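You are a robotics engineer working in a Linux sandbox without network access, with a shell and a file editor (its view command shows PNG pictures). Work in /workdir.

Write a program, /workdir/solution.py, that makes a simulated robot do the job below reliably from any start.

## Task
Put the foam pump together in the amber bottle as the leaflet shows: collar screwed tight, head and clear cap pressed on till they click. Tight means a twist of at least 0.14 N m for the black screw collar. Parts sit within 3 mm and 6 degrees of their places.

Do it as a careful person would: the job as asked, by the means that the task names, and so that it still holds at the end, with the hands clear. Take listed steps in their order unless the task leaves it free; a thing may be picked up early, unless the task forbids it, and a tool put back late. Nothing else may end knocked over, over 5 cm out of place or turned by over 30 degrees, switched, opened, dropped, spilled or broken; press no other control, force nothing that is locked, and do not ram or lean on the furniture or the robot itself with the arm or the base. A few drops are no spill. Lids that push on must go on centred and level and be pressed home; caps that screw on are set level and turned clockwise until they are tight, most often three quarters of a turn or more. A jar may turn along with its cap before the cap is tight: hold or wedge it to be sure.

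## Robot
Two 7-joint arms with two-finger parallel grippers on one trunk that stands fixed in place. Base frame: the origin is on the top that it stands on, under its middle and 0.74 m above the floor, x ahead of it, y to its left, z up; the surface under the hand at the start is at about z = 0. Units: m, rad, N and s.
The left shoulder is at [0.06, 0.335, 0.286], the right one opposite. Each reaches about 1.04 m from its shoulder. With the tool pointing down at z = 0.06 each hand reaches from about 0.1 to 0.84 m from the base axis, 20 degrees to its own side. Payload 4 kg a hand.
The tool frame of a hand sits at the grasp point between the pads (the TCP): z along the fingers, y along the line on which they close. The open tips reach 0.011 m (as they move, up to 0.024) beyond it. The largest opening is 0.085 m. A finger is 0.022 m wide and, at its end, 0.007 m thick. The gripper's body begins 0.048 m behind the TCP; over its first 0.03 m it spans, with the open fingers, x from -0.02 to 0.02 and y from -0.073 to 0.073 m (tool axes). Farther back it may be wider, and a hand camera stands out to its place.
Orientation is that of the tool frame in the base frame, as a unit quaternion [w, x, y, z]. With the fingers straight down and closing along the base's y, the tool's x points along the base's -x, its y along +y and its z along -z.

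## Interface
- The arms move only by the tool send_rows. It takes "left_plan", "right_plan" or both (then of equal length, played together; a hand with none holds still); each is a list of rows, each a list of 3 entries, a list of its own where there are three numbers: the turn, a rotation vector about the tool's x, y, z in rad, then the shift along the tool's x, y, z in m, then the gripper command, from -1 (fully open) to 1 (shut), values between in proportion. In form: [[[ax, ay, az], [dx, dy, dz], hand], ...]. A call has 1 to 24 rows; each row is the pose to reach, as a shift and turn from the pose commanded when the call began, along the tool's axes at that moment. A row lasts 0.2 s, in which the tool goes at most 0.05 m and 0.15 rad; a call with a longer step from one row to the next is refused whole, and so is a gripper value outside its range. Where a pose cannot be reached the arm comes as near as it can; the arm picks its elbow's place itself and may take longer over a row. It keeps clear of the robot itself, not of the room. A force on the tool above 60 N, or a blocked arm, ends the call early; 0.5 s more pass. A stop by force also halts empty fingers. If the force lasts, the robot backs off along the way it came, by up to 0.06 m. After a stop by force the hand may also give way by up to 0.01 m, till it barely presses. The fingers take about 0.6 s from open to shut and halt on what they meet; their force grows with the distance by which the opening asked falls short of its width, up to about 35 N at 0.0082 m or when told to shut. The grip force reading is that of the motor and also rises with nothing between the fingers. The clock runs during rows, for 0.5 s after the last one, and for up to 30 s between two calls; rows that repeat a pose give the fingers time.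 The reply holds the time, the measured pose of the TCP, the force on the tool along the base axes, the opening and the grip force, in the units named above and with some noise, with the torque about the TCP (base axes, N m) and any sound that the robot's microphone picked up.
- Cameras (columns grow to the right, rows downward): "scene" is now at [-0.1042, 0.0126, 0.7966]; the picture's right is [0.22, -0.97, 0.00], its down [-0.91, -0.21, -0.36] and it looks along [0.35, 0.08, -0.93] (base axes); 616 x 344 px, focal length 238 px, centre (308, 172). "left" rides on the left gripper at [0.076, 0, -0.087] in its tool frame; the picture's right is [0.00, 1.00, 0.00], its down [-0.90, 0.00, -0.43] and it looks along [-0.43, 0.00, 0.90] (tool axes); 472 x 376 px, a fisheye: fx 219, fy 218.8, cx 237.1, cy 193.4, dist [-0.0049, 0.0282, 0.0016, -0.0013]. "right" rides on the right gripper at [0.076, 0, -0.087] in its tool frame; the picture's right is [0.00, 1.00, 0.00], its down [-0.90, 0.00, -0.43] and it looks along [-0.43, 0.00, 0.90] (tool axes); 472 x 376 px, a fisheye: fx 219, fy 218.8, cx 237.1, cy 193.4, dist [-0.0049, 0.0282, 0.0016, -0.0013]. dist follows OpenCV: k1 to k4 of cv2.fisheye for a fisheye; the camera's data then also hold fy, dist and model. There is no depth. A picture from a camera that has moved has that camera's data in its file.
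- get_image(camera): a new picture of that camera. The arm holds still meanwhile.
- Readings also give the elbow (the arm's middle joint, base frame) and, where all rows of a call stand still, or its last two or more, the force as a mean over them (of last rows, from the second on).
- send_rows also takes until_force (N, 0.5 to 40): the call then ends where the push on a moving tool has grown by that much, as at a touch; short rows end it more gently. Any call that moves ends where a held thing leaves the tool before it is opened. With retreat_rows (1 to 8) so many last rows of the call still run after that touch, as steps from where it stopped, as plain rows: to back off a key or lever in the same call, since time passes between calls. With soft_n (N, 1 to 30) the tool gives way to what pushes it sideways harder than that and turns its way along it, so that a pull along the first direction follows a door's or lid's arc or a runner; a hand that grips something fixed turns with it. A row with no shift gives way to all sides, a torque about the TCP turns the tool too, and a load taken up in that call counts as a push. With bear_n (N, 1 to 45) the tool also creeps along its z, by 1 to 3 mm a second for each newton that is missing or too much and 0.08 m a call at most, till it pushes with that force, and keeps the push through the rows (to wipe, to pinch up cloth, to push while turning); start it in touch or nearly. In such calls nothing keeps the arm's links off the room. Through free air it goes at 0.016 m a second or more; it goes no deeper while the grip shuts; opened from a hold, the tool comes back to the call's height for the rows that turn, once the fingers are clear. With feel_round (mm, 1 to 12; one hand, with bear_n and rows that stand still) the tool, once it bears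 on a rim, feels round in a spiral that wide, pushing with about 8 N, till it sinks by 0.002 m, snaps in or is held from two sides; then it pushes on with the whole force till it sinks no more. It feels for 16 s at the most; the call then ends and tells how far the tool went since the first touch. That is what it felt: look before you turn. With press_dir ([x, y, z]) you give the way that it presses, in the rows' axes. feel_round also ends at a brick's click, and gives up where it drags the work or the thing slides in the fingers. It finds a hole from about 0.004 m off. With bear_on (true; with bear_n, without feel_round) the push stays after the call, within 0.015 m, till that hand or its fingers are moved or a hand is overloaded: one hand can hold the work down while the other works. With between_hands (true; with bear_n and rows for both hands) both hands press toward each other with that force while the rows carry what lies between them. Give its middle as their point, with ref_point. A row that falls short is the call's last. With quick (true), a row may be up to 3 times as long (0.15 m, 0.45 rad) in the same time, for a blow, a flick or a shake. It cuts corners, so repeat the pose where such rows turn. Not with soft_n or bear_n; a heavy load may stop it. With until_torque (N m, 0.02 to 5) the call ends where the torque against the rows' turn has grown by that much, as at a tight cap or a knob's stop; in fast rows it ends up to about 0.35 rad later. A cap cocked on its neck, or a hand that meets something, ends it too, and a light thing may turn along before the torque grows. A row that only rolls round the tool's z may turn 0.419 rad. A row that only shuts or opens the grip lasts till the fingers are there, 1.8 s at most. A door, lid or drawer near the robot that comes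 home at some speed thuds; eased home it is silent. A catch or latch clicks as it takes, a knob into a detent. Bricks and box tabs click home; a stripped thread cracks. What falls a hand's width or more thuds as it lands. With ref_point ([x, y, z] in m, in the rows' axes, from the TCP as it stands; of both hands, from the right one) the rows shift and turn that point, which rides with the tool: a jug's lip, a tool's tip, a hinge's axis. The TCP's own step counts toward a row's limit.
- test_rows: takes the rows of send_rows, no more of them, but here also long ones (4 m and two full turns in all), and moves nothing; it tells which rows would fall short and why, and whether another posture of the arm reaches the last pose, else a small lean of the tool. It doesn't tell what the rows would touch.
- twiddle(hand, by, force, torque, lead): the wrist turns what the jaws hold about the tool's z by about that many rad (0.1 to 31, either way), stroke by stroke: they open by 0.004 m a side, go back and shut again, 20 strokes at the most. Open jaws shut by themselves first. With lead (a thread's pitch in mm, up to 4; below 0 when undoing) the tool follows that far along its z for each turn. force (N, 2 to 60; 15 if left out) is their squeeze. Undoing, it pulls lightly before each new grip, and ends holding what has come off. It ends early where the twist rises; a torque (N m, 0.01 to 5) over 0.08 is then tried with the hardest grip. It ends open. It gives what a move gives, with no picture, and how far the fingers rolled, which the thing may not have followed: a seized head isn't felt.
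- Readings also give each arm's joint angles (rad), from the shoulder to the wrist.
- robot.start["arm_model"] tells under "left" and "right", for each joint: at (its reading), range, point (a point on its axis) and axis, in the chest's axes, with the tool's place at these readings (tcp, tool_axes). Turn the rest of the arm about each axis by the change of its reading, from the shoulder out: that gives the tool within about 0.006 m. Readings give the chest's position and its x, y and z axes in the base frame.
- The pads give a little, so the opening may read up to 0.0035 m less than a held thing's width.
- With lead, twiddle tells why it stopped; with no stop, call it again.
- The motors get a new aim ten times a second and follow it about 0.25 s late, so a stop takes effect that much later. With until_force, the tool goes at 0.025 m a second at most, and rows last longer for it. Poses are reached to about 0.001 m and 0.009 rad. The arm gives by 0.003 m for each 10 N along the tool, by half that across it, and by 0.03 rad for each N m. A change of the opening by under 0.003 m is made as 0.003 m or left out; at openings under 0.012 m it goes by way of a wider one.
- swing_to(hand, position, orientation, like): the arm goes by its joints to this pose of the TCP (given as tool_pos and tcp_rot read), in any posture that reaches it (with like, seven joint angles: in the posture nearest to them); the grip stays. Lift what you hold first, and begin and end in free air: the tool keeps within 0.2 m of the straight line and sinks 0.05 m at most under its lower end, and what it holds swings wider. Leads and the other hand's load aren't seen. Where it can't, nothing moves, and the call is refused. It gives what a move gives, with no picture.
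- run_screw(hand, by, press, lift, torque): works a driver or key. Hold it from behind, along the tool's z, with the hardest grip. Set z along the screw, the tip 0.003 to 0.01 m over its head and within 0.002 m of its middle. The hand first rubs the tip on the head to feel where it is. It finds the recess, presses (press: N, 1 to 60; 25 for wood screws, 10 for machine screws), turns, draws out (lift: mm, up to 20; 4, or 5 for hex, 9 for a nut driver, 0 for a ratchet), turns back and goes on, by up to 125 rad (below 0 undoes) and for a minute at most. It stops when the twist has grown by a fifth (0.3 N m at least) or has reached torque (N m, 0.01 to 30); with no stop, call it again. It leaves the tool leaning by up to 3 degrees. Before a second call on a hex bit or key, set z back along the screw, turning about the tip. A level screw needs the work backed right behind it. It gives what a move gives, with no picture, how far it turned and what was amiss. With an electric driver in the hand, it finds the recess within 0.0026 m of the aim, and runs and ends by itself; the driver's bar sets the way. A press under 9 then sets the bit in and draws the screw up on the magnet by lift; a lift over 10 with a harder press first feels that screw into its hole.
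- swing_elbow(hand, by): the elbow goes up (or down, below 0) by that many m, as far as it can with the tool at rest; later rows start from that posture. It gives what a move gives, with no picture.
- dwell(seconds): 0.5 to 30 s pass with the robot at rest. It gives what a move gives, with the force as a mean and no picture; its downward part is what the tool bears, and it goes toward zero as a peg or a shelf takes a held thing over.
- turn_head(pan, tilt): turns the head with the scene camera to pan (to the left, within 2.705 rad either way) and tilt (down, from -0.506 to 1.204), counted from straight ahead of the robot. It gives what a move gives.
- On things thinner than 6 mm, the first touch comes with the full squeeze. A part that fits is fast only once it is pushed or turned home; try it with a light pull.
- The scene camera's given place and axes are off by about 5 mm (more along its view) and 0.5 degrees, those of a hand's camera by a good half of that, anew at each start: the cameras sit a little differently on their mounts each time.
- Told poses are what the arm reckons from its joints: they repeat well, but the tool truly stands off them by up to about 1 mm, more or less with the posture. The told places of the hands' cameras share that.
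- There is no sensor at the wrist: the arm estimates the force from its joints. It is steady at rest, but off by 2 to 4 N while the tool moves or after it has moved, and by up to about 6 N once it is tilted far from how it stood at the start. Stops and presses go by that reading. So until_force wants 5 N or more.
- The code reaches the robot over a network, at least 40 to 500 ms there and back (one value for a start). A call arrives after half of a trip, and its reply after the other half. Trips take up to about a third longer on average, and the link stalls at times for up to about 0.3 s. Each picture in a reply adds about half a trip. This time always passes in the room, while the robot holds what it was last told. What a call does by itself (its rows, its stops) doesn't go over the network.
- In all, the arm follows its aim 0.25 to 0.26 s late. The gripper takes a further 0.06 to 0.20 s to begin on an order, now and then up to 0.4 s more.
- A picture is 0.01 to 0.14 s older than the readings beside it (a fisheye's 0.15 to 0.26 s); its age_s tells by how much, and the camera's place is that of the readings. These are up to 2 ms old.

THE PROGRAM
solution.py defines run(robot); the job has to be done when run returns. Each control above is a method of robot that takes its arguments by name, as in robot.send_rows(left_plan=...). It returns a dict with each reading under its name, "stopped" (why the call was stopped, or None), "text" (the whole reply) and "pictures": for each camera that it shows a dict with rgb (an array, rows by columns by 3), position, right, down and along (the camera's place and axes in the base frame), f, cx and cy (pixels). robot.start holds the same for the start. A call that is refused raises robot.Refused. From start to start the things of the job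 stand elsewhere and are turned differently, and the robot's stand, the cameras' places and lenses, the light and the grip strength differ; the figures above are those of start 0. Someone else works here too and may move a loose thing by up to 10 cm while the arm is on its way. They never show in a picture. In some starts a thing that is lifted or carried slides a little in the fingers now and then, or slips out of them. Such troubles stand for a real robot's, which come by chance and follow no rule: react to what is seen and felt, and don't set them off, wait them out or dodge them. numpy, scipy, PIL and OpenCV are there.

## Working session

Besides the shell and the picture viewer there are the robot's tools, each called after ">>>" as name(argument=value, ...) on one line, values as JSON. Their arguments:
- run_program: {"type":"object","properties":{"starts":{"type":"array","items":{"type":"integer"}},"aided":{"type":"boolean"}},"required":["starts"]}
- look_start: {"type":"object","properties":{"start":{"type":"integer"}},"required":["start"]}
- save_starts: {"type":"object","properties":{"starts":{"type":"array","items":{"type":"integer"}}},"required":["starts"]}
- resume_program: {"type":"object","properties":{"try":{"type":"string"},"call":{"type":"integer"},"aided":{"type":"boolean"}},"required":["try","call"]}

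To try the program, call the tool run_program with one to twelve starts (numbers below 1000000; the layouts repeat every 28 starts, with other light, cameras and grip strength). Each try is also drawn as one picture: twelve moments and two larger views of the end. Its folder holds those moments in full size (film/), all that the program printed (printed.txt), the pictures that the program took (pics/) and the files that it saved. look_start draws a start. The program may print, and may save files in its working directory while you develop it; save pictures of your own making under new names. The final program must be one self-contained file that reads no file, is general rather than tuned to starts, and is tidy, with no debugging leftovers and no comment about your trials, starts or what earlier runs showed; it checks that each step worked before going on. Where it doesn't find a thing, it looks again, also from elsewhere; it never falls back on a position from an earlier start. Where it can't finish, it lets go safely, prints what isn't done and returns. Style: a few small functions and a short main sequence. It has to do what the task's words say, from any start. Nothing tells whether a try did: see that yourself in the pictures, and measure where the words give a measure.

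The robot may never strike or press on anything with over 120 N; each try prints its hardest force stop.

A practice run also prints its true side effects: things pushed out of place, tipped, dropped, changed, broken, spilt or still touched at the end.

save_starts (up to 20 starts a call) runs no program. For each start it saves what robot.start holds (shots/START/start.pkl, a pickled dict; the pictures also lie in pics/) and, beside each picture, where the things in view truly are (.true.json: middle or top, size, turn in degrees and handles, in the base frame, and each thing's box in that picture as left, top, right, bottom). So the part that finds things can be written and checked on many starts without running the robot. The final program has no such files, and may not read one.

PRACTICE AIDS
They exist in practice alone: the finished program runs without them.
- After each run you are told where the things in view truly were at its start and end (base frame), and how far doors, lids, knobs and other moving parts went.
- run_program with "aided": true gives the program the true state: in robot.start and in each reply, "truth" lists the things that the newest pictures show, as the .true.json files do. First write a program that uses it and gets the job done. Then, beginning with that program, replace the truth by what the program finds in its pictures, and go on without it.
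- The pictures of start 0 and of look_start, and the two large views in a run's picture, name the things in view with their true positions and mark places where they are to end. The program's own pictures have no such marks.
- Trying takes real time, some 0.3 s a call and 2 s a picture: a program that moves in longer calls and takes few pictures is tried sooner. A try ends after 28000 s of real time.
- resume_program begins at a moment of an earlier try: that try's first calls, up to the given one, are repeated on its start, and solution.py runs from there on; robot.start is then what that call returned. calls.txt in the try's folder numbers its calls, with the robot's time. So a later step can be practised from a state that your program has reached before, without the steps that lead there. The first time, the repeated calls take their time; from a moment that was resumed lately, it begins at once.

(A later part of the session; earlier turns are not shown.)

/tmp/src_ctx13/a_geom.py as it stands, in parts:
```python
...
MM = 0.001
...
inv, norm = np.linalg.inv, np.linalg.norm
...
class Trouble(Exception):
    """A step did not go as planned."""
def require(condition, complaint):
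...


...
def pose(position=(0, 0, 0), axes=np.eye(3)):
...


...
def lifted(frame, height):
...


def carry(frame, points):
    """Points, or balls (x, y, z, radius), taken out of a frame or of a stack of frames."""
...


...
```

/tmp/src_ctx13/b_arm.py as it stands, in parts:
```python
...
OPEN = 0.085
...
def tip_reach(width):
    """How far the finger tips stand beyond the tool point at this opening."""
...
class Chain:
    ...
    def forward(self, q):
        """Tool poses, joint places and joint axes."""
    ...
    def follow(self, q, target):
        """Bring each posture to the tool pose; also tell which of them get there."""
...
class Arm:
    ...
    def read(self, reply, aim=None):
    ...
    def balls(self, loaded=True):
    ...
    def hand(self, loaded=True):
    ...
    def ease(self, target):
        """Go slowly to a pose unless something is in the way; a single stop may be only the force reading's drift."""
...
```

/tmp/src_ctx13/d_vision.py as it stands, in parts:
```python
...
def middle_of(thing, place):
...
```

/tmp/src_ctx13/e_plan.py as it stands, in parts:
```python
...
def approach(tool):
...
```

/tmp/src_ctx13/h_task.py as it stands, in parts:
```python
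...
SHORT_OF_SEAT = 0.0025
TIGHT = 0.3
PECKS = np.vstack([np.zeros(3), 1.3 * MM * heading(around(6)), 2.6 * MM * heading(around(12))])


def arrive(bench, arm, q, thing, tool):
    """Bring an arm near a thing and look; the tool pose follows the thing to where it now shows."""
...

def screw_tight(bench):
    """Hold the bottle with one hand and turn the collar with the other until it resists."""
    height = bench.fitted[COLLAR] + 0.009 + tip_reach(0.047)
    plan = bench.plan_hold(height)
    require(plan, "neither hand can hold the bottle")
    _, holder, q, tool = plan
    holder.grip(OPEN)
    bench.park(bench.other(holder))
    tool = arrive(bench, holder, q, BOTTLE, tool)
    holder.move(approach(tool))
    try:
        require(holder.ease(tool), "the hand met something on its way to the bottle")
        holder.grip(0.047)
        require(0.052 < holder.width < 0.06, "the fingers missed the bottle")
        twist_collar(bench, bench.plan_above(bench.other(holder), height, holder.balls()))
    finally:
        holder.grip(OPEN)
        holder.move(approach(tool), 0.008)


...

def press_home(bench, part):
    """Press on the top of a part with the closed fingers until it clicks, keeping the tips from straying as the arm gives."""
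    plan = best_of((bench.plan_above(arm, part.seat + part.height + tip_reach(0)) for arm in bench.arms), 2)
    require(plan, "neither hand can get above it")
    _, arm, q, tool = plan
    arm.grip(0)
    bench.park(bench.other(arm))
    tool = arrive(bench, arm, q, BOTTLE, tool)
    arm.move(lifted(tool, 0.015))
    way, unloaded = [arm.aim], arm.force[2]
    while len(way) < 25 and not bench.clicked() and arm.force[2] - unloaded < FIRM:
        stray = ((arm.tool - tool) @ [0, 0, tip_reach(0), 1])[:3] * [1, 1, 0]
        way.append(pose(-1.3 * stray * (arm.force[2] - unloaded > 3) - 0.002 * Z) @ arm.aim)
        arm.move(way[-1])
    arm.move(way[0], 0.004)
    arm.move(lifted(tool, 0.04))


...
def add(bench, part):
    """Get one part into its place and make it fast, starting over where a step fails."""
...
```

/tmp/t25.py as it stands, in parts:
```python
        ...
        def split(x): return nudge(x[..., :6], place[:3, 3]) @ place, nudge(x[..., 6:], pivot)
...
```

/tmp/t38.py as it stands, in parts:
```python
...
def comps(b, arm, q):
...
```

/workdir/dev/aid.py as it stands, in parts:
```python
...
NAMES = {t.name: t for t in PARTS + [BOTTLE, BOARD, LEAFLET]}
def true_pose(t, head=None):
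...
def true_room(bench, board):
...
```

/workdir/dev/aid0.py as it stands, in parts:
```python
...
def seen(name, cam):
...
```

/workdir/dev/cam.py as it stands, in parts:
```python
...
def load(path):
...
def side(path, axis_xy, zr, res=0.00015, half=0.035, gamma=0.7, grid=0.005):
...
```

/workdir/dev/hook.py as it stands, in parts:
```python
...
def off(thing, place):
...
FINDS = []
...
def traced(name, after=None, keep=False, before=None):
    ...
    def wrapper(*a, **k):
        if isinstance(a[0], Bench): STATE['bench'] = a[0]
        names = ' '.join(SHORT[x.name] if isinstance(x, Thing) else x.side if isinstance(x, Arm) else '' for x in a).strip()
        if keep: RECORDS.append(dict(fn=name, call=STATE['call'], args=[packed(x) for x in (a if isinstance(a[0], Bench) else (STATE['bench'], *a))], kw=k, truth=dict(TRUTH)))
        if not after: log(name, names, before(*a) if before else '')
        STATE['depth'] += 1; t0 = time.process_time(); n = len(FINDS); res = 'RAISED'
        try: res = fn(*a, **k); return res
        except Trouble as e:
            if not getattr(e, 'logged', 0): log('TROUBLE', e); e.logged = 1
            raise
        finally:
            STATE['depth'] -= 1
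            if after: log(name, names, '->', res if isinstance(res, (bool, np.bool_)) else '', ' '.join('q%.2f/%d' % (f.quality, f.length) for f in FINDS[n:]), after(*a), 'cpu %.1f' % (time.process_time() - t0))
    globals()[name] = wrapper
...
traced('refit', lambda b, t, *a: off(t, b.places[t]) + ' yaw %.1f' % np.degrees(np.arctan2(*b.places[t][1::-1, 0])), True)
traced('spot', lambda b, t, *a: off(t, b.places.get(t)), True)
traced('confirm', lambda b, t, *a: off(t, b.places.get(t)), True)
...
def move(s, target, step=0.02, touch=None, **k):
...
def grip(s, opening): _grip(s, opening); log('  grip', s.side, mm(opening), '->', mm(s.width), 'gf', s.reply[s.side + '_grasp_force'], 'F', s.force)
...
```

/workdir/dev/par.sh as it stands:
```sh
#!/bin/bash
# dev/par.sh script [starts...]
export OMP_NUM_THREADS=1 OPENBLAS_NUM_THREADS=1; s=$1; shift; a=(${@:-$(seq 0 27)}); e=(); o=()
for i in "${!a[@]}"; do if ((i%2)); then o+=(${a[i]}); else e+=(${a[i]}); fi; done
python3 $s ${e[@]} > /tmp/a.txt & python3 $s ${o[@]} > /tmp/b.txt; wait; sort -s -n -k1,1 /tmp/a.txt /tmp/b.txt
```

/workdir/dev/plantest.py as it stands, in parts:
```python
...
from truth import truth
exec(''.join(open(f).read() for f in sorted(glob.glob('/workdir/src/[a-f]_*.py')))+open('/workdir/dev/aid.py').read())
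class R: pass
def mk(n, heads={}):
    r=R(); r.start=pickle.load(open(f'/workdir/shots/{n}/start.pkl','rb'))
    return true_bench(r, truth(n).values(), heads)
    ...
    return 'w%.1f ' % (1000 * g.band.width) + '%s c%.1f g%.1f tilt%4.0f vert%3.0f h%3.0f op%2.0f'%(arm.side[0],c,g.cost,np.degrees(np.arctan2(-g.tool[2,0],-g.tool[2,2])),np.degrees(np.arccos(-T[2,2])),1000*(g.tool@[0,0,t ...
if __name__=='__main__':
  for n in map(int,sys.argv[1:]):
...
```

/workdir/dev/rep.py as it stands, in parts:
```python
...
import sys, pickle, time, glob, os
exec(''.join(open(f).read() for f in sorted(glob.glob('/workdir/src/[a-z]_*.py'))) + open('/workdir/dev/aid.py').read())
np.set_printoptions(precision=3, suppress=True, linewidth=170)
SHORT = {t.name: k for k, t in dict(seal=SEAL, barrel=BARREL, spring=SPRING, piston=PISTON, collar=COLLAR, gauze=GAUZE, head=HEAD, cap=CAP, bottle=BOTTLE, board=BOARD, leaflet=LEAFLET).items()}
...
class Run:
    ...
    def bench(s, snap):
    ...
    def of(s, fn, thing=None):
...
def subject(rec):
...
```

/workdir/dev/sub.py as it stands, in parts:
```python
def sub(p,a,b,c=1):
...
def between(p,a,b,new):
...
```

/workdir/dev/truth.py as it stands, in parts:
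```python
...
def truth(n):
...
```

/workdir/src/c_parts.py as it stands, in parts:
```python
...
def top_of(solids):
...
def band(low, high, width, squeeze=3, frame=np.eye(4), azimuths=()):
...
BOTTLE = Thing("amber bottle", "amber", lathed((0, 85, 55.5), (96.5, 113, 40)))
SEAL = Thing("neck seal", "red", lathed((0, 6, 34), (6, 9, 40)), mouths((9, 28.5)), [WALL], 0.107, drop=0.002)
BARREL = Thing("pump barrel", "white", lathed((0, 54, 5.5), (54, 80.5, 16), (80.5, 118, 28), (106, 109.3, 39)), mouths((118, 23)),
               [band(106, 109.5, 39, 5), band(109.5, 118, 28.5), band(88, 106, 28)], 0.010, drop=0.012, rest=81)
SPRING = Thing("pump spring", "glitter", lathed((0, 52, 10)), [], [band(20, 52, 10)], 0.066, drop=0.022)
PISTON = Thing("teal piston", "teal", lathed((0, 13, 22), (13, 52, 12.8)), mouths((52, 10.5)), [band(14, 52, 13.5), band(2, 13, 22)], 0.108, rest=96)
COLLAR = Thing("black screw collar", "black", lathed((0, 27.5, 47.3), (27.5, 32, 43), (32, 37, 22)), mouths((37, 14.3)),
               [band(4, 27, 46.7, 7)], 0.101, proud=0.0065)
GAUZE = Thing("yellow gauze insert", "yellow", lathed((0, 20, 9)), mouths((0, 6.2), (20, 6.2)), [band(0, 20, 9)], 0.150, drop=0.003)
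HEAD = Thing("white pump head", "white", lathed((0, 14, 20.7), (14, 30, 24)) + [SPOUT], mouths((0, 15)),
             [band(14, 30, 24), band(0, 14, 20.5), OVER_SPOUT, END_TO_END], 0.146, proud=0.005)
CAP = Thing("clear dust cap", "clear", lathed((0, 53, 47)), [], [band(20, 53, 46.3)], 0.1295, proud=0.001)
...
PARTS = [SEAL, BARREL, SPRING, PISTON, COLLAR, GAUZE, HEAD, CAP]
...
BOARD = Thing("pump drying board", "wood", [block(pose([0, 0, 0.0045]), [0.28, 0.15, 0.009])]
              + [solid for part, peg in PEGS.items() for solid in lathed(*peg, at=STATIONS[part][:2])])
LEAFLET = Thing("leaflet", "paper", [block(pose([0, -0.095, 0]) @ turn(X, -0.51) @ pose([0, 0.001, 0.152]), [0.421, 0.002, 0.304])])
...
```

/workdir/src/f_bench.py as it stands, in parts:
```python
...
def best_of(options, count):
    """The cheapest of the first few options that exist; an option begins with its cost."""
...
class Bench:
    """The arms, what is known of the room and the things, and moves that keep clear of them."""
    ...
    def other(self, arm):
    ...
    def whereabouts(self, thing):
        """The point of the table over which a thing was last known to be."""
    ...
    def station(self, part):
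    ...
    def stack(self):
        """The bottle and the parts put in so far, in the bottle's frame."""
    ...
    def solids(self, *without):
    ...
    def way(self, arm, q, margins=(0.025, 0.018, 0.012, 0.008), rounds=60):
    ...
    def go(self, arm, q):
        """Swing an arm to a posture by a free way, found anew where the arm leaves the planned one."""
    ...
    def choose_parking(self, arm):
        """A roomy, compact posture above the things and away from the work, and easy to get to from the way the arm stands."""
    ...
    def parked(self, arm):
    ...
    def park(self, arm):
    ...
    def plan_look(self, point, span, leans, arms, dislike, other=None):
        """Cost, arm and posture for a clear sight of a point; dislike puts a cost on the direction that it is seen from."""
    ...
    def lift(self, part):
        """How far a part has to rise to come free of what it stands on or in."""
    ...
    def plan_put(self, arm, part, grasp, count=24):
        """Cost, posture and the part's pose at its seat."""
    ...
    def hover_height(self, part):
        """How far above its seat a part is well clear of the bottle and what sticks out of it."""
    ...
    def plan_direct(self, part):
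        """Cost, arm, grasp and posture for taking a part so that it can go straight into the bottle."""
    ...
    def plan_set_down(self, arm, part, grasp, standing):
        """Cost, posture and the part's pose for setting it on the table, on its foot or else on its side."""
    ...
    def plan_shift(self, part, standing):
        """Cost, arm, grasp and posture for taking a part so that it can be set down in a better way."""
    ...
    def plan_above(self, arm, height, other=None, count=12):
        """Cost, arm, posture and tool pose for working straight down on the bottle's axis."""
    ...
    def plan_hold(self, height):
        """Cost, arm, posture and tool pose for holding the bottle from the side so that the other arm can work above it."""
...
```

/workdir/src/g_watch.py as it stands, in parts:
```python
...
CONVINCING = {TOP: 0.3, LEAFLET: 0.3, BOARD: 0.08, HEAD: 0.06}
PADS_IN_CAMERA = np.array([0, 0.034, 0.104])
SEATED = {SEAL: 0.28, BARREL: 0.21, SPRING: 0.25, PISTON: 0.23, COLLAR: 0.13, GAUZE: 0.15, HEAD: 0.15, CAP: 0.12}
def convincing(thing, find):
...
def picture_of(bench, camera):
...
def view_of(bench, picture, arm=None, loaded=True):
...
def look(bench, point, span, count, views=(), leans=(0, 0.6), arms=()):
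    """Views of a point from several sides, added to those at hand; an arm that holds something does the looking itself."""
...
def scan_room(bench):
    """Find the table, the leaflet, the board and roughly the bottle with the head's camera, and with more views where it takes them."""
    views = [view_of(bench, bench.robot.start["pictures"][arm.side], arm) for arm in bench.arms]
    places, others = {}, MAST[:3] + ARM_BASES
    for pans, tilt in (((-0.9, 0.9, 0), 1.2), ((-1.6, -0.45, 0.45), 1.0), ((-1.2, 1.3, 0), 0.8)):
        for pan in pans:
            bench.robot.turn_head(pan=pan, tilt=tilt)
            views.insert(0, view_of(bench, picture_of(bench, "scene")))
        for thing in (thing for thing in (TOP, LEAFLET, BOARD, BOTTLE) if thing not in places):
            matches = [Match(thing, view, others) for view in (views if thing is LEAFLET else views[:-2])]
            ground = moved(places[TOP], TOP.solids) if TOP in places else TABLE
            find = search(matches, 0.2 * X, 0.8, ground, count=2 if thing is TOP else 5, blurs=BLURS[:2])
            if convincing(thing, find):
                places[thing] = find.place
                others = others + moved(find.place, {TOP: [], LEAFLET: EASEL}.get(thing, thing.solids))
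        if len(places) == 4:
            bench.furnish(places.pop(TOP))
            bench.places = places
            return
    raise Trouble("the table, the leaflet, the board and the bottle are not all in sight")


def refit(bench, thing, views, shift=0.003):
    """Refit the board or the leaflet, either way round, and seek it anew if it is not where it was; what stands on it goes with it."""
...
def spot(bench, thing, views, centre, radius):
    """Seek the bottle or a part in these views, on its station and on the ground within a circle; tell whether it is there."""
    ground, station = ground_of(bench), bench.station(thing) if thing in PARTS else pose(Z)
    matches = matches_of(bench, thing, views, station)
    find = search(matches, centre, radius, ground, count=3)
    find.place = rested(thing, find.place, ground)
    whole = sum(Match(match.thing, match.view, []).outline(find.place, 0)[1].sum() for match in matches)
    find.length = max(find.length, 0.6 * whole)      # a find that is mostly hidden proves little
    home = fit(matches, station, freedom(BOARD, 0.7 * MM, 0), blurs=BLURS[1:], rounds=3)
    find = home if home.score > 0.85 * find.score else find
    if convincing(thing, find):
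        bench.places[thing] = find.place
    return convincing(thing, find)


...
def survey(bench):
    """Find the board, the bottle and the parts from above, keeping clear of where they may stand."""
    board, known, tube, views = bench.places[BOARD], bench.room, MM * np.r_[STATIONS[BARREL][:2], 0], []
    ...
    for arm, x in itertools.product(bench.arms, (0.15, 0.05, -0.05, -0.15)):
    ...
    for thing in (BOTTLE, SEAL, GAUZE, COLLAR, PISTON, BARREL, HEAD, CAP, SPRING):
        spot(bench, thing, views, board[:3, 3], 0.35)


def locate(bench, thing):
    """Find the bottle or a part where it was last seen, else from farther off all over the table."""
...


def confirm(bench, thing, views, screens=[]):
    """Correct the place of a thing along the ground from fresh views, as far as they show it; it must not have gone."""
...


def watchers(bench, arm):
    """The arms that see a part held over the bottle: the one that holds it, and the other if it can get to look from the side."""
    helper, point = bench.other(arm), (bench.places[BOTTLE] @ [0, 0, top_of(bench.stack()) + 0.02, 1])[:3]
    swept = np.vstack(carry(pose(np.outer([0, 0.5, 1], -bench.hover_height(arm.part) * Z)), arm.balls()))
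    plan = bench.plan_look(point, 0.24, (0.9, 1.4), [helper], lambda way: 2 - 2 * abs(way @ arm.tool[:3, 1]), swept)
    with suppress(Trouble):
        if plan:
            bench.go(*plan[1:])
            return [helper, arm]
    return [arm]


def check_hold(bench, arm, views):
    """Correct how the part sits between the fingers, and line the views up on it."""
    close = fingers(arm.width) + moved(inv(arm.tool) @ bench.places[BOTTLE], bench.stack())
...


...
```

```bash
cd /workdir && python3 - <<'E'
exec(open('dev/sub.py').read())
g='src/g_watch.py'
sub(g,'PADS_IN_CAMERA = ','SURE = {BOTTLE: 80, SEAL: 100, BARREL: 80, SPRING: 22, PISTON: 60, COLLAR: 120, GAUZE: 14, HEAD: 60, CAP: 50}      # scores from close by\nPADS_IN_CAMERA = ')
sub(g,'on its station and on the ground within a circle; tell whether it is there."""','on its station and on the ground within a circle; give the find if it convinces."""')
sub(g,'''    if convincing(thing, find):
        bench.places[thing] = find.place
    return convincing(thing, find)
''','''    return find if convincing(thing, find) else None
''')
sub(g,'''        spot(bench, thing, views, board[:3, 3], 0.35)
''','''        find = spot(bench, thing, views, board[:3, 3], 0.35)
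        if find:
            bench.places[thing] = find.place
''')
between(g,'def locate','def confirm','''def hints(bench, thing):
    """Circles in which to seek a thing: where it was last seen, then wherever on the table it seems to show from farther off."""
    centre = bench.whereabouts(thing)
    yield centre, 0.13
    grid = carry(bench.table[0], np.array(list(itertools.product((-0.27, 0, 0.27), np.linspace(-0.48, 0.48, 5), [0]))))
    for point in grid[np.argsort(norm(grid - centre, axis=1))]:
        with suppress(Trouble):
            find = spot(bench, thing, look(bench, point, 0.3, 2), point, 0.21)
            if find:
                yield middle_of(thing, find.place) * [1, 1, 0], 0.04


def locate(bench, thing):
    """Find the bottle or a part from close by; from straight above, the spring can't be told from its socket."""
    height, leans = (0.09 if thing is BOTTLE else 0.03) * Z, (0.45, 0.75) if thing is SPRING else (0, 0.6)
    for centre, radius in hints(bench, thing):
        with suppress(Trouble):
            views = look(bench, centre + height, 0.2, 2, leans=leans)
            refit(bench, BOARD, views)
            refit(bench, LEAFLET, views + [view_of(bench, picture_of(bench, "scene"))])
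            find = spot(bench, thing, views, centre, radius)
            if find and find.score > SURE[thing]:
                bench.places[thing] = find.place
                return
    raise Trouble(f"the {thing.name} is nowhere to be seen")


''')
between(g,'def watchers','def check_hold','''def watchers(bench, arm):
    """The arms that see a part held over the bottle: the one that holds it, and the other if it can easily get to look from the side."""
    helper, point = bench.other(arm), (bench.places[BOTTLE] @ [0, 0, top_of(bench.stack()) + 0.02, 1])[:3]
    swept = np.vstack(carry(pose(np.outer([0, 0.5, 1], -bench.hover_height(arm.part) * Z)), arm.balls()))
    for _ in range(3):
        plan = bench.plan_look(point, 0.24, (0.9, 1.4), [helper], lambda way: 2 - 2 * abs(way @ arm.tool[:3, 1]), swept)
        with suppress(Trouble):
            if plan and bench.way(helper, plan[2], [0.025], 15):
                bench.go(*plan[1:])
                return [helper, arm]
    return [arm]


''')
h='src/h_task.py'
between(h,'def screw_tight','def press_home','''def grip_height(bench):
    return bench.fitted[COLLAR] + 0.009 + tip_reach(0.047)


def screw_tight(bench):
    """Hold the bottle with one hand and turn the collar with the other until it resists."""
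    plan = bench.plan_hold(grip_height(bench))
    require(plan, "neither hand can hold the bottle")
    _, holder, q, tool = plan
    holder.grip(OPEN)
    bench.park(bench.other(holder))
    tool = arrive(bench, holder, q, BOTTLE, tool)
    holder.move(approach(tool))
    try:
        require(holder.ease(tool), "the hand met something on its way to the bottle")
        holder.grip(0.047)
        require(0.052 < holder.width < 0.06, "the fingers missed the bottle")
        require(any(twist_collar(bench, bench.other(holder)) for _ in range(5)), "it does not get tight")
    finally:
        holder.grip(OPEN)
        holder.move(approach(tool), 0.008)


def twist_collar(bench, arm):
    """Turn the collar on by one series of strokes; tell whether it got tight."""
    plan = bench.plan_above(arm, grip_height(bench), bench.other(arm).balls())
    require(plan, "the hand can't get above the collar")
    arm.grip(0.07)
    tool = arrive(bench, arm, plan[2], BOTTLE, plan[3])
    arm.move(lifted(tool, 0.04))
    try:
        require(arm.ease(tool), "the hand met something on its way to the collar")
        arm.read(bench.robot.twiddle(hand=arm.side, by=20, force=20, torque=TIGHT, lead=PITCH / MM))
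        bench.fitted[COLLAR] = max(COLLAR.seat, bench.fitted[COLLAR] - PITCH * arm.reply["fingers rolled"] / (2 * np.pi))
        return "torque asked for" in str(arm.reply["stopped"])
    finally:
        arm.grip(0.07)
        arm.move(lifted(arm.aim, 0.05), 0.008)


''')
sub(h,'TIGHT = 0.3\n','TIGHT = 0.3\nPITCH = 0.003\n')
sub('dev/hook.py',"res if isinstance(res, (bool, np.bool_)) else ''","bool(res) if name == 'spot' else ''")
sub('dev/hook.py',"traced('spot', lambda b, t, *a: off(t, b.places.get(t)), True)","traced('spot', lambda b, t, *a: off(t, FINDS[-1].place), True)")
E
grep -n "other is None or min" src/f_bench.py
```

```text
146:            found = clear and (other is None or min(apart(hand, other) - 0.03, gap(other, sight)) > 0) and self.reach(arm, [tool], solids, other)
```

```bash
cd /workdir && python3 - <<'E'
exec(open('dev/sub.py').read())
g='src/g_watch.py'
sub(g,'''Z)), arm.balls()))
    for _ in range(3):''','''Z)), arm.balls())) * [1, 1, 1, 1.4]
    for _ in range(3):''')
sub(g,'''        with suppress(Trouble):
            if plan and bench.way(helper, plan[2], [0.025], 15):
                bench.go(*plan[1:])
                return [helper, arm]''','''        way = plan and bench.way(helper, plan[2], [0.025], 15)
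        with suppress(Trouble):
            if way and all(map(helper.swing, way)):
                return [helper, arm]''')
E
cat > /tmp/t58.py <<'E'
exec(open('/workdir/dev/rep.py').read())
for n in sys.argv[1:]:
    r=Run('062_start'+n); out=[]; seen=set()
    for rec in r.of('check_hold'):
        p=subject(rec)
        if p in seen: continue
        seen.add(p)
        b=r.bench(rec['args'][0][1]); arm=b.holder(); helper=b.other(arm)
        helper.q=b.parking[helper]; helper.tool=helper.chain.forward(helper.q[None])[0][0]
        point=(b.places[BOTTLE] @ [0, 0, top_of(b.stack()) + 0.02, 1])[:3]
        swept = np.vstack(carry(pose(np.outer([0, 0.5, 1], -b.hover_height(arm.part) * Z)), arm.balls())) * [1, 1, 1, 1.4]
        s=''; t0=time.time()
        for _ in range(3):
            plan = b.plan_look(point, 0.24, (0.9, 1.4), [helper], lambda way: 2 - 2 * abs(way @ arm.tool[:3, 1]), swept)
            way = plan and b.way(helper, plan[2], [0.025], 15)
            s+='-' if not plan else 'x' if not way else str(len(way))
            if way: break
        out.append('%s %s(%s) %s %.0fs'%(SHORT[p.name],arm.side[0],len(rec['args'][2][1]),s,time.time()-t0))
    print(n,' | '.join(out))
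E
dev/par.sh /tmp/t58.py 28 30 31 32 33 35 36 37
```

```text
28 seal r(2) 3 1s | barrel l(2) 3 1s | spring r(2) x2 2s | piston r(2) 1 1s | collar r(2) 3 1s | gauze l(2) x1 2s
30 seal r(2) x1 2s | barrel l(2) 2 1s | spring r(2) 1 1s | piston r(2) 1 1s | collar r(2) 1 1s | gauze l(2) 2 1s | head r(2) 6 1s | cap r(2) 1 1s
31 seal r(2) 3 1s | barrel r(2) 2 1s | spring r(2) 5 1s | piston r(2) 3 1s | collar r(2) --- 1s | gauze l(2) 1 1s | head r(2) 3 1s | cap r(2) 2 1s
32 seal l(2) xxx 4s | barrel r(2) 2 1s | spring r(1) xxx 4s | piston r(1) xxx 4s | collar l(2) xx3 3s | gauze r(2) xxx 4s | head r(2) 1 1s | cap r(1) --- 1s
33 seal l(2) xxx 5s | barrel r(1) xxx 5s | spring r(1) xxx 4s
35 seal r(2) xx2 4s | barrel r(2) 2 1s | spring r(2) 3 1s | piston r(2) 1 1s | collar r(2) 2 1s | gauze l(2) 1 0s | head l(2) 1 1s | cap r(2) 1 0s
36 seal r(2) 2 1s | barrel r(2) 1 1s | spring r(2) 1 0s | piston r(2) 1 0s | collar l(2) -5 2s | gauze l(2) 1 1s | head l(2) 2 1s | cap l(2) x3 3s
37 seal l(2) --- 2s | barrel r(2) 4 1s | spring l(2) 1 1s | piston l(1) --- 2s | collar l(1) --- 1s | gauze r(2) xx6 4s | head r(2) x3 2s | cap l(2) xxx 4s
```

```bash
cd /workdir && python3 - <<'E'
import pickle
d=pickle.load(open('/tmp/found5.pkl','rb')); print(type(d), list(d)[:12] if isinstance(d,dict) else d)
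E
cat dev/truth.py; cp /tmp/found*.pkl dev/ 2>/dev/null; mkdir -p dev/found && mv dev/found*.pkl dev/found/
```

```text
<class 'tuple'> ({'pump drying board': array([[ 6.56387238e-01,  7.54424147e-01,  0.00000000e+00,
         2.90968312e-01],
       [-7.54424147e-01,  6.56387238e-01,  0.00000000e+00,
        -3.90001168e-01],
       [ 0.00000000e+00,  0.00000000e+00,  1.00000000e+00,
        -1.73472348e-18],
       [ 0.00000000e+00,  0.00000000e+00,  0.00000000e+00,
         1.00000000e+00]]), 'amber bottle': array([[ 0.99919909,  0.0400148 ,  0.        ,  0.16509661],
       [-0.0400148 ,  0.99919909,  0.        , -0.21686945],
       [ 0.        ,  0.        ,  1.        ,  0.        ],
       [ 0.        ,  0.        ,  0.        ,  1.        ]]), 'black screw collar': array([[ 0.97426518,  0.06245393,  0.21657992,  0.32431621],
       [-0.10246802,  0.97854114,  0.17876675, -0.30792739],
       [-0.20076767, -0.19635873,  0.95975809,  0.00667827],
       [ 0.        ,  0.        ,  0.        ,  1.        ]]), 'teal piston': array([[-0.1539965 , -0.93011692, -0.33341803,  0.21917866],
       [-0.13901209, -0.3136919 ,  0.9392939 , -0.25593312],
       [-0.97824369,  0.19099711, -0.08099004,  0.01190083],
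       [ 0.        ,  0.        ,  0.        ,  1.        ]]), 'pump barrel': array([[ 6.56230088e-01,  7.54560653e-01, -5.40325843e-04,
         3.90445539e-01],
       [-7.54142971e-01,  6.55890328e-01,  3.28063480e-02,
        -4.46894305e-01],
       [ 2.51087739e-02, -2.11210297e-02,  9.99461581e-01,
         1.30495002e-02],
       [ 0.00000000e+00,  0.00000000e+00,  0.00000000e+00,
         1.00000000e+00]]), 'white pump head': array([[-0.45622803, -0.31637722, -0.83172198,  0.27136942],
       [-0.68020299, -0.47863909,  0.55518332, -0.42687453],
       [-0.573742  ,  0.81902996,  0.00316784,  0.0207714 ],
       [ 0.        ,  0.        ,  0.        ,  1.        ]]), 'clear dust cap': array([[ 0.65632744,  0.75439415,  0.01112468,  0.34404534],
       [-0.75236612,  0.65552272, -0.06507831, -0.38688934],
       [-0.05638718,  0.03434285,  0.99781815,  0.00905782],
       [ 0.        ,  0.        ,  0.        ,  1.        ]])}, {'left': array([[ 9.99998515e-01, -1.55381007e-03, -7.46057173e-04,
         2.85382795e-03],
       [ 1.55381081e-03,  9.99998793e-01,  4.12887735e-07,
         2.69497739e-03],
       [ 7.46055631e-04, -1.57211882e-06,  9.99999722e-01,
        -3.50652704e-03],
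       [ 0.00000000e+00,  0.00000000e+00,  0.00000000e+00,
         1.00000000e+00]]), 'right': array([[ 9.99996319e-01,  2.44791594e-03,  1.17066113e-03,
         6.53059007e-04],
       [-2.44791101e-03,  9.99997004e-01, -5.65099553e-06,
         1.20401321e-03],
       [-1.17067146e-03,  2.78530046e-06,  9.99999315e-01,
         8.86936072e-03],
       [ 0.00000000e+00,  0.00000000e+00,  0.00000000e+00,
         1.00000000e+00]])})
import json, numpy as np
def truth(n):
    tr = {}
    for c in ('scene','left','right'):
        for t in json.load(open(f'/workdir/shots/{n}/pics/000_{c}.true.json'))['things']: tr.setdefault(t['name'], t)
    return tr
```

```bash
cd /workdir && cat > dev/dry.py <<'E'
"""Planning dry run of whole layouts."""
import sys, pickle, time, json, glob
sys.path.insert(0,'/workdir/dev')
from truth import truth
exec(''.join(open(f).read() for f in sorted(glob.glob('/workdir/src/[a-f]_*.py')))+open('/workdir/dev/aid.py').read())
class R: pass
def mk(n):
    r=R(); r.start=pickle.load(open(f'/workdir/shots/{n}/start.pkl','rb')); b=Bench(r); T=truth(n)
    b.places={NAMES[k]:v for k,v in pickle.load(open(f'/workdir/dev/found/found{n}.pkl','rb'))[0].items()}
    b.places[LEAFLET]=true_pose(T[LEAFLET.name])
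    for p in PARTS:
        b.places.setdefault(p,b.station(p))
        if norm((b.places[p]-b.station(p))[:3,3])<.005 and b.places[p][2,2]>.99: b.places[p]=b.station(p)
    true_room(b,b.places[BOARD])
    for a in b.arms: b.choose_parking(a)
    return b
def put_at(a,q): a.q=q; a.tool=a.aim=a.chain.forward(q[None])[0][0]
def trip(b,a,q):
    for m in (0.025,0.018,0.012,0.008):
        w=b.way(a,q,[m])
        if w: put_at(a,q); return '' if m==.025 else '(m%d)'%(1000*m)
    put_at(a,q); return '(NOWAY)'
def to(a,tool): put_at(a,a.chain.follow(a.q[None],tool)[0][0])
def send(b,a,q):
    o=b.other(a); return ('' if b.parked(o) else trip(b,o,b.parking[o]))+trip(b,a,q)
def take(b,part,p):
    c,a,g,q=p; a.width=g.opening; s=send(b,a,q); T=b.places[part]@g.tool; to(a,T); to(a,lifted(T,b.lift(part))); a.part,a.grasp,a.width=part,g,g.band.width; del b.places[part]
    return '%s%.0f g%.1f op%.0f'%(a.side[0],1000*g.band.width,g.cost,500*(g.opening-g.band.width))+s
if __name__=='__main__':
  for n in map(int,sys.argv[1:]):
    t0=time.time(); b=mk(n); out=[''.join(trip(b,a,b.parking[a]) for a in b.arms)]
    for part in PARTS:
        s=SHORT=part.name.split()[-1][:4]+':'
        for k in range(3):
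            p=b.plan_direct(part)
            if p: break
            p,st=next(((p,st) for st in (True,False) for p in [b.plan_shift(part,st)] if p),(None,None))
            if not p: s+='NOPLAN'; break
            s+=take(b,part,p); a=p[1]; d=b.plan_set_down(a,part,p[2],st)
            if not d: s+='NOSET'; a.part=None; p=None; break
            s+=send(b,a,d[1])+(' stand ' if st else ' lie '); b.places[part]=d[2]; a.part=None; p=None
        if p:
            s+=take(b,part,p); a=p[1]; d=b.plan_put(a,part,p[2]); s+=send(b,a,d[1]) if d else 'NOPUT'; a.part=None
        b.places.pop(part,None); b.fitted[part]=part.seat+part.proud
        if part is COLLAR:
            h=b.fitted[part]+.009+tip_reach(.047); p=b.plan_hold(h)
            if not p: s+=' NOHOLD'
            else:
                a=p[1]; a.width=OPEN; s+=' hold '+a.side[0]+send(b,a,p[2]); to(a,p[3]); o=b.other(a); d=b.plan_above(o,h,a.balls()); o.width=.07
                s+=trip(b,o,d[2]) if d else 'NOABOVE'; put_at(a,p[2]); s+=trip(b,o,b.parking[o])
        elif part.proud:
            p=best_of((b.plan_above(a,part.seat+part.height+tip_reach(0)) for a in b.arms),2); s+=(send(b,p[1],p[2]) if p else ' NOPRESS')
        b.fitted[part]=part.seat; out.append(s)
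    print(n,'%.0fs'%(time.time()-t0),' | '.join(out),flush=True)
E
time dev/par.sh dev/dry.py
```

```text
0 27s  | seal:r10 g4.5 op5 | barr:l28 g2.8 op9 | spri:r10 g1.0 op9 | pist:r14 g0.1 op9 | coll:r47 g0.1 op9 hold l | inse:l9 g0.6 op9 | head:l20 g2.7 op9 lie r20 g1.1 op9 | cap:l46 g0.1 op9
1 15s  | seal:r10 g4.5 op5 | barr:r28 g2.3 op9 | spri:r10 g1.0 op9 | pist:r14 g0.1 op9 | coll:r47 g0.1 op9 hold l | inse:l9 g0.6 op9 | head:l20 g1.1 op9 | cap:r46 g0.2 op9
2 18s  | seal:r10 g4.5 op5 | barr:l28 g2.3 op9 | spri:r10 g1.0 op9 | pist:r14 g0.1 op9 | coll:r47 g0.1 op9 hold l | inse:l9 g0.6 op9 | head:l30 g1.1 op9 lie l24 g1.0 op9 | cap:r46 g0.1 op9
3 26s  | seal:r10 g4.5 op5 | barr:r28 g2.3 op9 | spri:r10 g1.0 op9 | pist:r14 g0.1 op9 | coll:r47 g0.1 op9 hold r | inse:l9 g0.6 op9 | head:r20 g1.9 op9 lie r20 g1.1 op9 | cap:l46 g0.2 op9
4 56s  | seal:NOPLAN | barr:r28 g2.3 op9 | spri:r10 g1.7 op9 | pist:r14 g0.1 op9 | coll:r47 g0.2 op9 hold r | inse:r9 g0.6 op9 | head:r24 g1.5 op9 lie r20 g1.1 op9(m12) | cap:r46 g0.2 op9(m12)(m12)
5 111s  | seal:l10 g4.5 op5 | barr:l28 g2.4 op9 | spri:l10 g1.7 op9 | pist:l22 g1.6 op4 lie l14 g1.5 op9(NOWAY)(NOWAY) | coll:l47 g0.1 op9(NOWAY) hold r(NOWAY)(NOWAY) | inse:r9 g0.6 op9 | head:r30 g2.2 op9(NOWAY) | cap:l46 g0.2 op9
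6 17s  | seal:r10 g4.5 op5 | barr:l28 g2.8 op9 | spri:r10 g1.0 op9 | pist:r14 g0.1 op9 | coll:r47 g0.1 op9 hold l | inse:l9 g0.6 op9 | head:l20 g1.1 op9 | cap:r46 g0.2 op9
7 17s  | seal:r10 g4.5 op5 | barr:r28 g2.3 op9 | spri:r10 g1.0 op9 | pist:r14 g0.1 op9 | coll:r47 g0.1 op9 hold l | inse:l9 g0.6 op9 | head:l30 g2.1 op9 | cap:l46 g0.1 op9
8 15s  | seal:r10 g4.5 op5 | barr:l28 g2.3 op9 | spri:r10 g1.0 op9 | pist:r14 g1.9 op9 | coll:l47 g0.2 op9 hold l | inse:l9 g0.6 op9 | head:l20 g1.1 op9 | cap:r46 g0.2 op9
9 30s  | seal:l10 g4.5 op5 | barr:r28 g2.3 op9 | spri:r10 g1.7 op9 | pist:l14 g0.1 op9 | coll:l47 g0.1 op9 NOHOLD | inse:r9 g0.6 op9 | head:r20 g1.1 op9(NOWAY) | cap:l46 g0.2 op9
10 126s  | seal:l10 g4.5 op5(NOWAY) | barr:l28 g2.4 op9 | spri:l10 g1.7 op9 | pist:l14 g0.1 op9 | coll:l47 g0.1 op9 hold r(NOWAY)(NOWAY)(NOWAY) | inse:r9 g0.6 op9 | head:r24 g2.6 op4 lie l20 g1.1 op9(NOWAY)(NOWAY) | cap:l46 g0.2 op9
11 72s  | seal:l10 g4.5 op5 | barr:r28 g2.3 op9 | spri:r10 g1.7 op9 | pist:l14 g0.3 op9 | coll:l47 g0.2 op9 hold r(NOWAY)(NOWAY) | inse:r9 g0.6 op9 | head:r20 g2.5 op4(NOWAY) | cap:r46 g0.2 op9(NOWAY)
12 77s  | seal:l10 g4.5 op5 | barr:r28 g2.4 op9 | spri:r10 g1.7 op9 | pist:l14 g0.1 op9(NOWAY) | coll:l47 g0.2 op9 hold r(NOWAY)(NOWAY)(NOWAY) | inse:r9 g0.6 op9 | head:r20 g1.6 op9 | cap:r46 g0.2 op9
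13 20s  | seal:r10 g4.5 op5 | barr:l28 g2.3 op9 | spri:l10 g1.0 op9 | pist:l14 g0.1 op9 | coll:r47 g0.1 op9 hold l | inse:l9 g0.6 op9 | head:l20 g1.5 op4 | cap:l46 g0.1 op9
14 15s  | seal:r10 g4.5 op5 | barr:r28 g1.5 op9 | spri:r10 g1.0 op9 | pist:r14 g0.1 op9 | coll:r47 g0.1 op9 hold l | inse:l9 g0.6 op9 | head:l20 g1.1 op9 | cap:r46 g0.2 op9
15 28s  | seal:l10 g4.5 op5 | barr:r28 g2.3 op9 | spri:l10 g1.7 op9 | pist:l14 g0.1 op9 | coll:l47 g0.1 op9 NOHOLD | inse:r9 g0.6 op9 | head:r20 g1.2 op6(NOWAY) | cap:l46 g0.2 op9
16 19s  | seal:r10 g4.5 op5 | barr:r28 g2.3 op9 | spri:r10 g1.0 op9 | pist:r14 g0.1 op9 | coll:r47 g0.1 op9 hold l | inse:l9 g0.6 op9 | head:r30 g1.7 op9 | cap:NOPLAN
17 21s  | seal:r10 g4.5 op5 | barr:l39 g4.5 op9 | spri:r10 g1.0 op9 | pist:r14 g1.5 op9 | coll:r47 g0.1 op9 hold l | inse:l9 g0.6 op9 | head:l30 g3.7 op9 | cap:r46 g0.2 op9
18 18s  | seal:r10 g4.5 op5 | barr:l28 g2.4 op9 | spri:l10 g1.0 op9 | pist:r14 g1.8 op9 | coll:r47 g0.1 op9 hold l | inse:l9 g0.6 op9 | head:l24 g1.9 op9 | cap:l46 g0.1 op9
19 14s  | seal:r10 g4.5 op5 | barr:r28 g1.5 op9 | spri:r10 g1.0 op9 | pist:r14 g2.1 op9 | coll:r47 g0.1 op9 hold r | inse:l9 g0.6 op9 | head:l20 g2.7 op9 | cap:l46 g0.2 op9
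20 14s  | seal:r10 g4.5 op5 | barr:l28 g3.3 op4 | spri:r10 g1.0 op9 | pist:r14 g0.1 op9 | coll:r47 g0.1 op9 hold l | inse:l9 g0.6 op9 | head:l20 g1.1 op9 | cap:r46 g0.2 op9
21 15s  | seal:r10 g4.5 op5 | barr:l28 g2.3 op9 | spri:r10 g1.0 op9 | pist:r14 g1.4 op9 | coll:r47 g0.1 op9 hold r | inse:l9 g0.6 op9 | head:l24 g1.9 op6 | cap:l46 g0.1 op9
22 14s  | seal:r10 g4.5 op5 | barr:l28 g2.3 op9 | spri:r10 g1.0 op9 | pist:r14 g0.1 op9 | coll:r47 g0.3 op9 hold l | inse:l9 g0.6 op9 | head:l30 g1.3 op9 | cap:l46 g0.1 op9
23 17s  | seal:r10 g4.5 op5 | barr:r28 g1.5 op9 | spri:r10 g1.0 op9 | pist:l14 g2.0 op9 | coll:r47 g0.1 op9 hold l | inse:l9 g0.6 op9 | head:l30 g1.9 op9 | cap:r46 g0.2 op9
24 14s  | seal:r10 g4.5 op5 | barr:r28 g1.5 op9 | spri:r10 g1.0 op9 | pist:r14 g0.1 op9 | coll:r47 g0.1 op9 hold l | inse:l9 g0.6 op9 | head:l30 g2.1 op9 | cap:r46 g0.2 op9
25 16s  | seal:r10 g4.5 op5 | barr:r39 g4.1 op4 | spri:r10 g1.0 op9 | pist:r14 g0.1 op9 | coll:r47 g0.1 op9 hold l | inse:l9 g0.6 op9 | head:l30 g1.8 op9 | cap:r46 g0.2 op9
26 14s  | seal:r10 g4.5 op5 | barr:l28 g2.3 op9 | spri:l10 g1.0 op9 | pist:r14 g0.1 op9 | coll:r47 g0.1 op9 hold l | inse:l9 g0.6 op9 | head:r30 g2.0 op9 | cap:l46 g0.1 op9
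27 18s  | seal:r10 g4.5 op5 | barr:r28 g1.5 op9 | spri:r10 g1.0 op9 | pist:r14 g1.4 op9 | coll:r47 g0.1 op9 hold l | inse:l9 g0.6 op9 | head:l30 g2.3 op9 | cap:l46 g0.1 op9
real	7m25.568s
user	14m9.763s
sys	0m2.493s
```

```bash
cd /workdir && cat > /tmp/t60.py <<'E'
src=open('/workdir/dev/dry.py').read()
a,b=src.split("if __name__=='__main__':")
exec(a)
np.set_printoptions(precision=2, suppress=True, linewidth=200)
exec(open('/tmp/t38.py').read().split('\n',1)[1].split("if __name__")[0])
import copy
CASES=[]
def trip(b,a,q):
    w=b.way(a,q,[.025],40) or b.way(a,q,[.012],40)
    if not w:
        f=lambda q:{k:int(1000*v[0]) for k,v in comps(b,a,q[None]).items() if v[0]<.03}
        print(n,'  NOWAY',part.name if 'part' in globals() else '',a.side,'from',a.q,'(park)'*b.parked(a),f(a.q),'to',q,'(park)'*(q is b.parking[a]),f(q),'other parked',b.parked(b.other(a)))
        CASES.append(dict(n=n,side=a.side,q0=a.q,q1=q,solids=b.solids(),other=b.other(a).balls(),hand=a.hand(),low=a.chain.low,high=a.chain.high))
        pickle.dump(CASES,open(f'/tmp/cases_{sys.argv[1]}.pkl','wb'))
    put_at(a,q); return '' if w else '(NOWAY)'
exec('if 1:'+b)
E
time dev/par.sh /tmp/t60.py 4 5 9 10 11 12 15
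```

```text
4 42s  | seal:NOPLAN | barr:r28 g2.3 op9 | spri:r10 g1.7 op9 | pist:r14 g0.1 op9 | coll:r47 g0.2 op9 hold r | inse:r9 g0.6 op9 | head:r24 g1.5 op9 lie r24 g1.1 op9 | cap:r46 g0.2 op9Traceback (most recent call last):
  File "/tmp/t60.py", line 16, in <module>
    exec('if 1:'+b)
    ~~~~^^^^^^^^^^^
  File "<string>", line 15, in <module>
  File "<string>", line 27, in take
  File "<string>", line 25, in send
  File "/tmp/t60.py", line 12, in trip
    print(n,'  NOWAY',part.name if 'part' in globals() else '',a.side,'from',a.q,'(park)'*b.parked(a),f(a.q),'to',q,'(park)'*(q is b.parking[a]),f(q),'other parked',b.parked(b.other(a)))
                                                                                 ~~~~~~~~^~~~~~~~~~~~
TypeError: can't multiply sequence by non-int of type 'numpy.bool'
Traceback (most recent call last):
  File "/tmp/t60.py", line 16, in <module>
    exec('if 1:'+b)
    ~~~~^^^^^^^^^^^
  File "<string>", line 24, in <module>
  File "<string>", line 25, in send
  File "/tmp/t60.py", line 12, in trip
    print(n,'  NOWAY',part.name if 'part' in globals() else '',a.side,'from',a.q,'(park)'*b.parked(a),f(a.q),'to',q,'(park)'*(q is b.parking[a]),f(q),'other parked',b.parked(b.other(a)))
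                                                                                 ~~~~~~~~^~~~~~~~~~~~
TypeError: can't multiply sequence by non-int of type 'numpy.bool'

real	0m59.782s
user	1m15.148s
sys	0m0.426s
```

```bash
cd /workdir && sed -i "s/'(park)'\*b.parked(a)/'(park)'*int(b.parked(a))/" /tmp/t60.py && time dev/par.sh /tmp/t60.py 4 5 9 10 11 12 15 | cut -c1-260
```

```text
4 44s  | seal:NOPLAN | barr:r28 g2.3 op9 | spri:r10 g1.7 op9 | pist:r14 g0.1 op9 | coll:r47 g0.2 op9 hold r | inse:r9 g0.6 op9 | head:r24 g1.5 op9 lie r24 g1.1 op9 | cap:r46 g0.2 op9
5   NOWAY teal piston left from [-1.73 -0.67 -2.78  1.78 -0.49  0.86  2.37]  {'mast': 23} to [-2.33 -0.83  2.18  1.9   0.98  0.97 -2.28]  {} other parked True
5   NOWAY teal piston left from [-2.33 -0.84  2.2   1.9   1.    0.95 -2.29]  {} to [-0.78 -1.25 -2.42  1.55  0.97  1.14  0.68]  {'base': 14, 'hth': 14} other parked True
5   NOWAY black screw collar left from [-0.78 -1.25 -2.42  1.55  0.97  1.14  0.68]  {'base': 9} to [-1.89 -1.15 -2.66  0.66 -0.47  1.4   1.49]  {'hth': 29} other parked True
5   NOWAY black screw collar left from [-1.8  -0.55 -1.19  2.33 -1.54  1.84 -2.72] (park) {} to [-2.32 -0.95  2.    1.31  0.85  1.4  -1.37]  {'base': 26, 'other': 1, 'hth': 27} other parked False
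5   NOWAY black screw collar left from [-2.32 -0.95  2.    1.31  0.85  1.4  -1.37]  {'base': 26, 'other': 1, 'hth': 27} to [-1.8  -0.55 -1.19  2.33 -1.54  1.84 -2.72] (park) {} other parked False
5   NOWAY white pump head left from [-1.8  -0.55 -1.19  2.33 -1.54  1.84 -2.72] (park) {} to [-2.3  -0.88  1.97  1.19  0.79  1.53 -1.31]  {'other': 11} other parked True
5 53s  | seal:l10 g4.5 op5 | barr:l28 g2.4 op9 | spri:l10 g1.7 op9 | pist:l22 g1.6 op4 lie l14 g1.5 op9(NOWAY)(NOWAY) | coll:l47 g0.1 op9(NOWAY) hold r(NOWAY)(NOWAY) | inse:r9 g0.6 op9 | head:r30 g2.2 op9(NOWAY) | cap:l46 g0.2 op9
9   NOWAY white pump head left from [-1.82 -0.63 -1.05  2.33 -1.56  1.84 -2.77] (park) {} to [-2.26 -0.89  1.99  1.14  0.79  1.54 -0.83]  {'other': 4} other parked True
9 20s  | seal:l10 g4.5 op5 | barr:r28 g2.3 op9 | spri:r10 g1.7 op9 | pist:l14 g0.1 op9 | coll:l47 g0.1 op9 NOHOLD | inse:r9 g0.6 op9 | head:r20 g1.1 op9(NOWAY) | cap:l46 g0.2 op9
10   NOWAY neck seal left from [-1.61 -1.26 -2.2   0.53 -0.88  1.56 -2.38]  {'base': 13, 'other': 21, 'hth': 17} to [-2.35 -1.05  1.75  1.44  1.03  1.48  1.52]  {'other': 24, 'hth': 7} other parked True
10   NOWAY black screw collar left from [-2.08 -0.69  2.48  1.3   0.42  1.29 -1.71]  {'base': 27, 'other': 0} to [-1.81 -0.64 -1.03  2.33 -1.56  1.84 -2.77] (park) {} other parked True
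10   NOWAY black screw collar left from [-1.81 -0.64 -1.03  2.33 -1.56  1.84 -2.77] (park) {} to [-2.28 -0.93  1.97  1.38  0.85  1.38 -2.02]  {'base': 15, 'other': -9, 'hth': 27} other parked False
10   NOWAY black screw collar left from [-2.28 -0.93  1.97  1.38  0.85  1.38 -2.02]  {'base': 15, 'other': -9, 'hth': 27} to [-1.81 -0.64 -1.03  2.33 -1.56  1.84 -2.77] (park) {} other parked False
10   NOWAY white pump head right from [-1.69  0.87 -0.64  2.23 -0.92  0.39  2.57]  {'hroom': 28} to [1.31 1.12 0.   1.03 0.78 1.33 0.98]  {'other': 13} other parked True
10   NOWAY white pump head right from [1.31 1.12 0.   1.03 0.78 1.33 0.98]  {'other': 13} to [-0.04 -1.04  1.55  1.87 -0.41  1.09 -2.6 ] (park) {} other parked True
10   NOWAY white pump head left from [-1.97 -1.07 -1.71  2.02 -1.16  1.25 -1.87]  {} to [-0.7  -1.25 -2.42  1.51 -2.24 -1.21 -2.41]  {'hth': 14} other parked True
10   NOWAY white pump head left from [-0.7  -1.25 -2.42  1.51 -2.24 -1.21 -2.41]  {'hth': 2} to [-1.81 -0.64 -1.03  2.33 -1.56  1.84 -2.77] (park) {} other parked True
10 78s  | seal:l10 g4.5 op5(NOWAY) | barr:l28 g2.4 op9 | spri:l10 g1.7 op9 | pist:l14 g0.1 op9 | coll:l47 g0.1 op9 hold r(NOWAY)(NOWAY)(NOWAY) | inse:r9 g0.6 op9 | head:r24 g2.6 op4(NOWAY) lie l20 g1.1 op9(NOWAY)(NOWAY)(NOWAY) | cap:l46 g0.2 op9
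11   NOWAY black screw collar left from [-1.8  -0.61 -1.02  2.33 -1.54  1.84 -2.85] (park) {} to [-2.35 -0.93  1.97  1.38  0.85  1.38  1.75]  {'other': 9, 'hth': 27} other parked False
11   NOWAY black screw collar left from [-2.35 -0.93  1.97  1.38  0.85  1.38  1.75]  {'other': 9, 'hth': 27} to [-1.8  -0.61 -1.02  2.33 -1.54  1.84 -2.85] (park) {} other parked False
11   NOWAY white pump head left from [-1.8  -0.61 -1.02  2.33 -1.54  1.84 -2.85] (park) {} to [-2.34 -0.86  1.94  1.26  0.79  1.51 -1.86]  {} other parked True
11   NOWAY clear dust cap left from [-2.34 -0.86  1.94  1.26  0.79  1.51 -1.86]  {} to [-1.8  -0.61 -1.02  2.33 -1.54  1.84 -2.85] (park) {} other parked True
11 36s  | seal:l10 g4.5 op5 | barr:r28 g2.3 op9 | spri:r10 g1.7 op9 | pist:l14 g0.3 op9 | coll:l47 g0.2 op9 hold r(NOWAY)(NOWAY) | inse:r9 g0.6 op9 | head:r20 g2.5 op4(NOWAY) | cap:r46 g0.2 op9(NOWAY)
12   NOWAY teal piston left from [-1.64 -1.04 -2.36  1.   -0.68  1.32 -2.28]  {'lth': 25, 'hth': 29} to [-2.28 -0.79  2.2   1.32  0.63  1.34 -1.84]  {'hth': 13} other parked True
12   NOWAY black screw collar left from [-2.11 -0.62  2.41  1.49  0.71  1.17 -1.51]  {'other': 17} to [-1.75 -0.43 -1.55  2.33 -1.45  1.84 -2.55] (park) {} other parked True
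12   NOWAY black screw collar left from [-1.75 -0.43 -1.55  2.33 -1.45  1.84 -2.55] (park) {} to [-2.35 -0.93  1.98  1.37  0.85  1.38  1.88]  {'other': 11, 'hth': 27} other parked False
12   NOWAY black screw collar left from [-2.35 -0.93  1.98  1.37  0.85  1.38  1.88]  {'other': 11, 'hth': 27} to [-1.75 -0.43 -1.55  2.33 -1.45  1.84 -2.55] (park) {} other parked False
12 40s  | seal:l10 g4.5 op5 | barr:r28 g2.4 op9 | spri:r10 g1.7 op9 | pist:l14 g0.1 op9(NOWAY) | coll:l47 g0.2 op9 hold r(NOWAY)(NOWAY)(NOWAY) | inse:r9 g0.6 op9 | head:r20 g1.6 op9 | cap:r46 g0.2 op9
15   NOWAY white pump head left from [-1.81 -0.63 -0.98  2.33 -1.49  1.84 -2.26] (park) {} to [-2.29 -0.88  1.98  1.17  0.79  1.53 -1.38]  {'other': 12} other parked True
15 20s  | seal:l10 g4.5 op5 | barr:r28 g2.3 op9 | spri:l10 g1.7 op9 | pist:l14 g0.1 op9 | coll:l47 g0.1 op9 NOHOLD | inse:r9 g0.6 op9 | head:r20 g1.2 op6(NOWAY) | cap:l46 g0.2 op9
real	2m51.069s
user	4m45.292s
sys	0m0.901s
```

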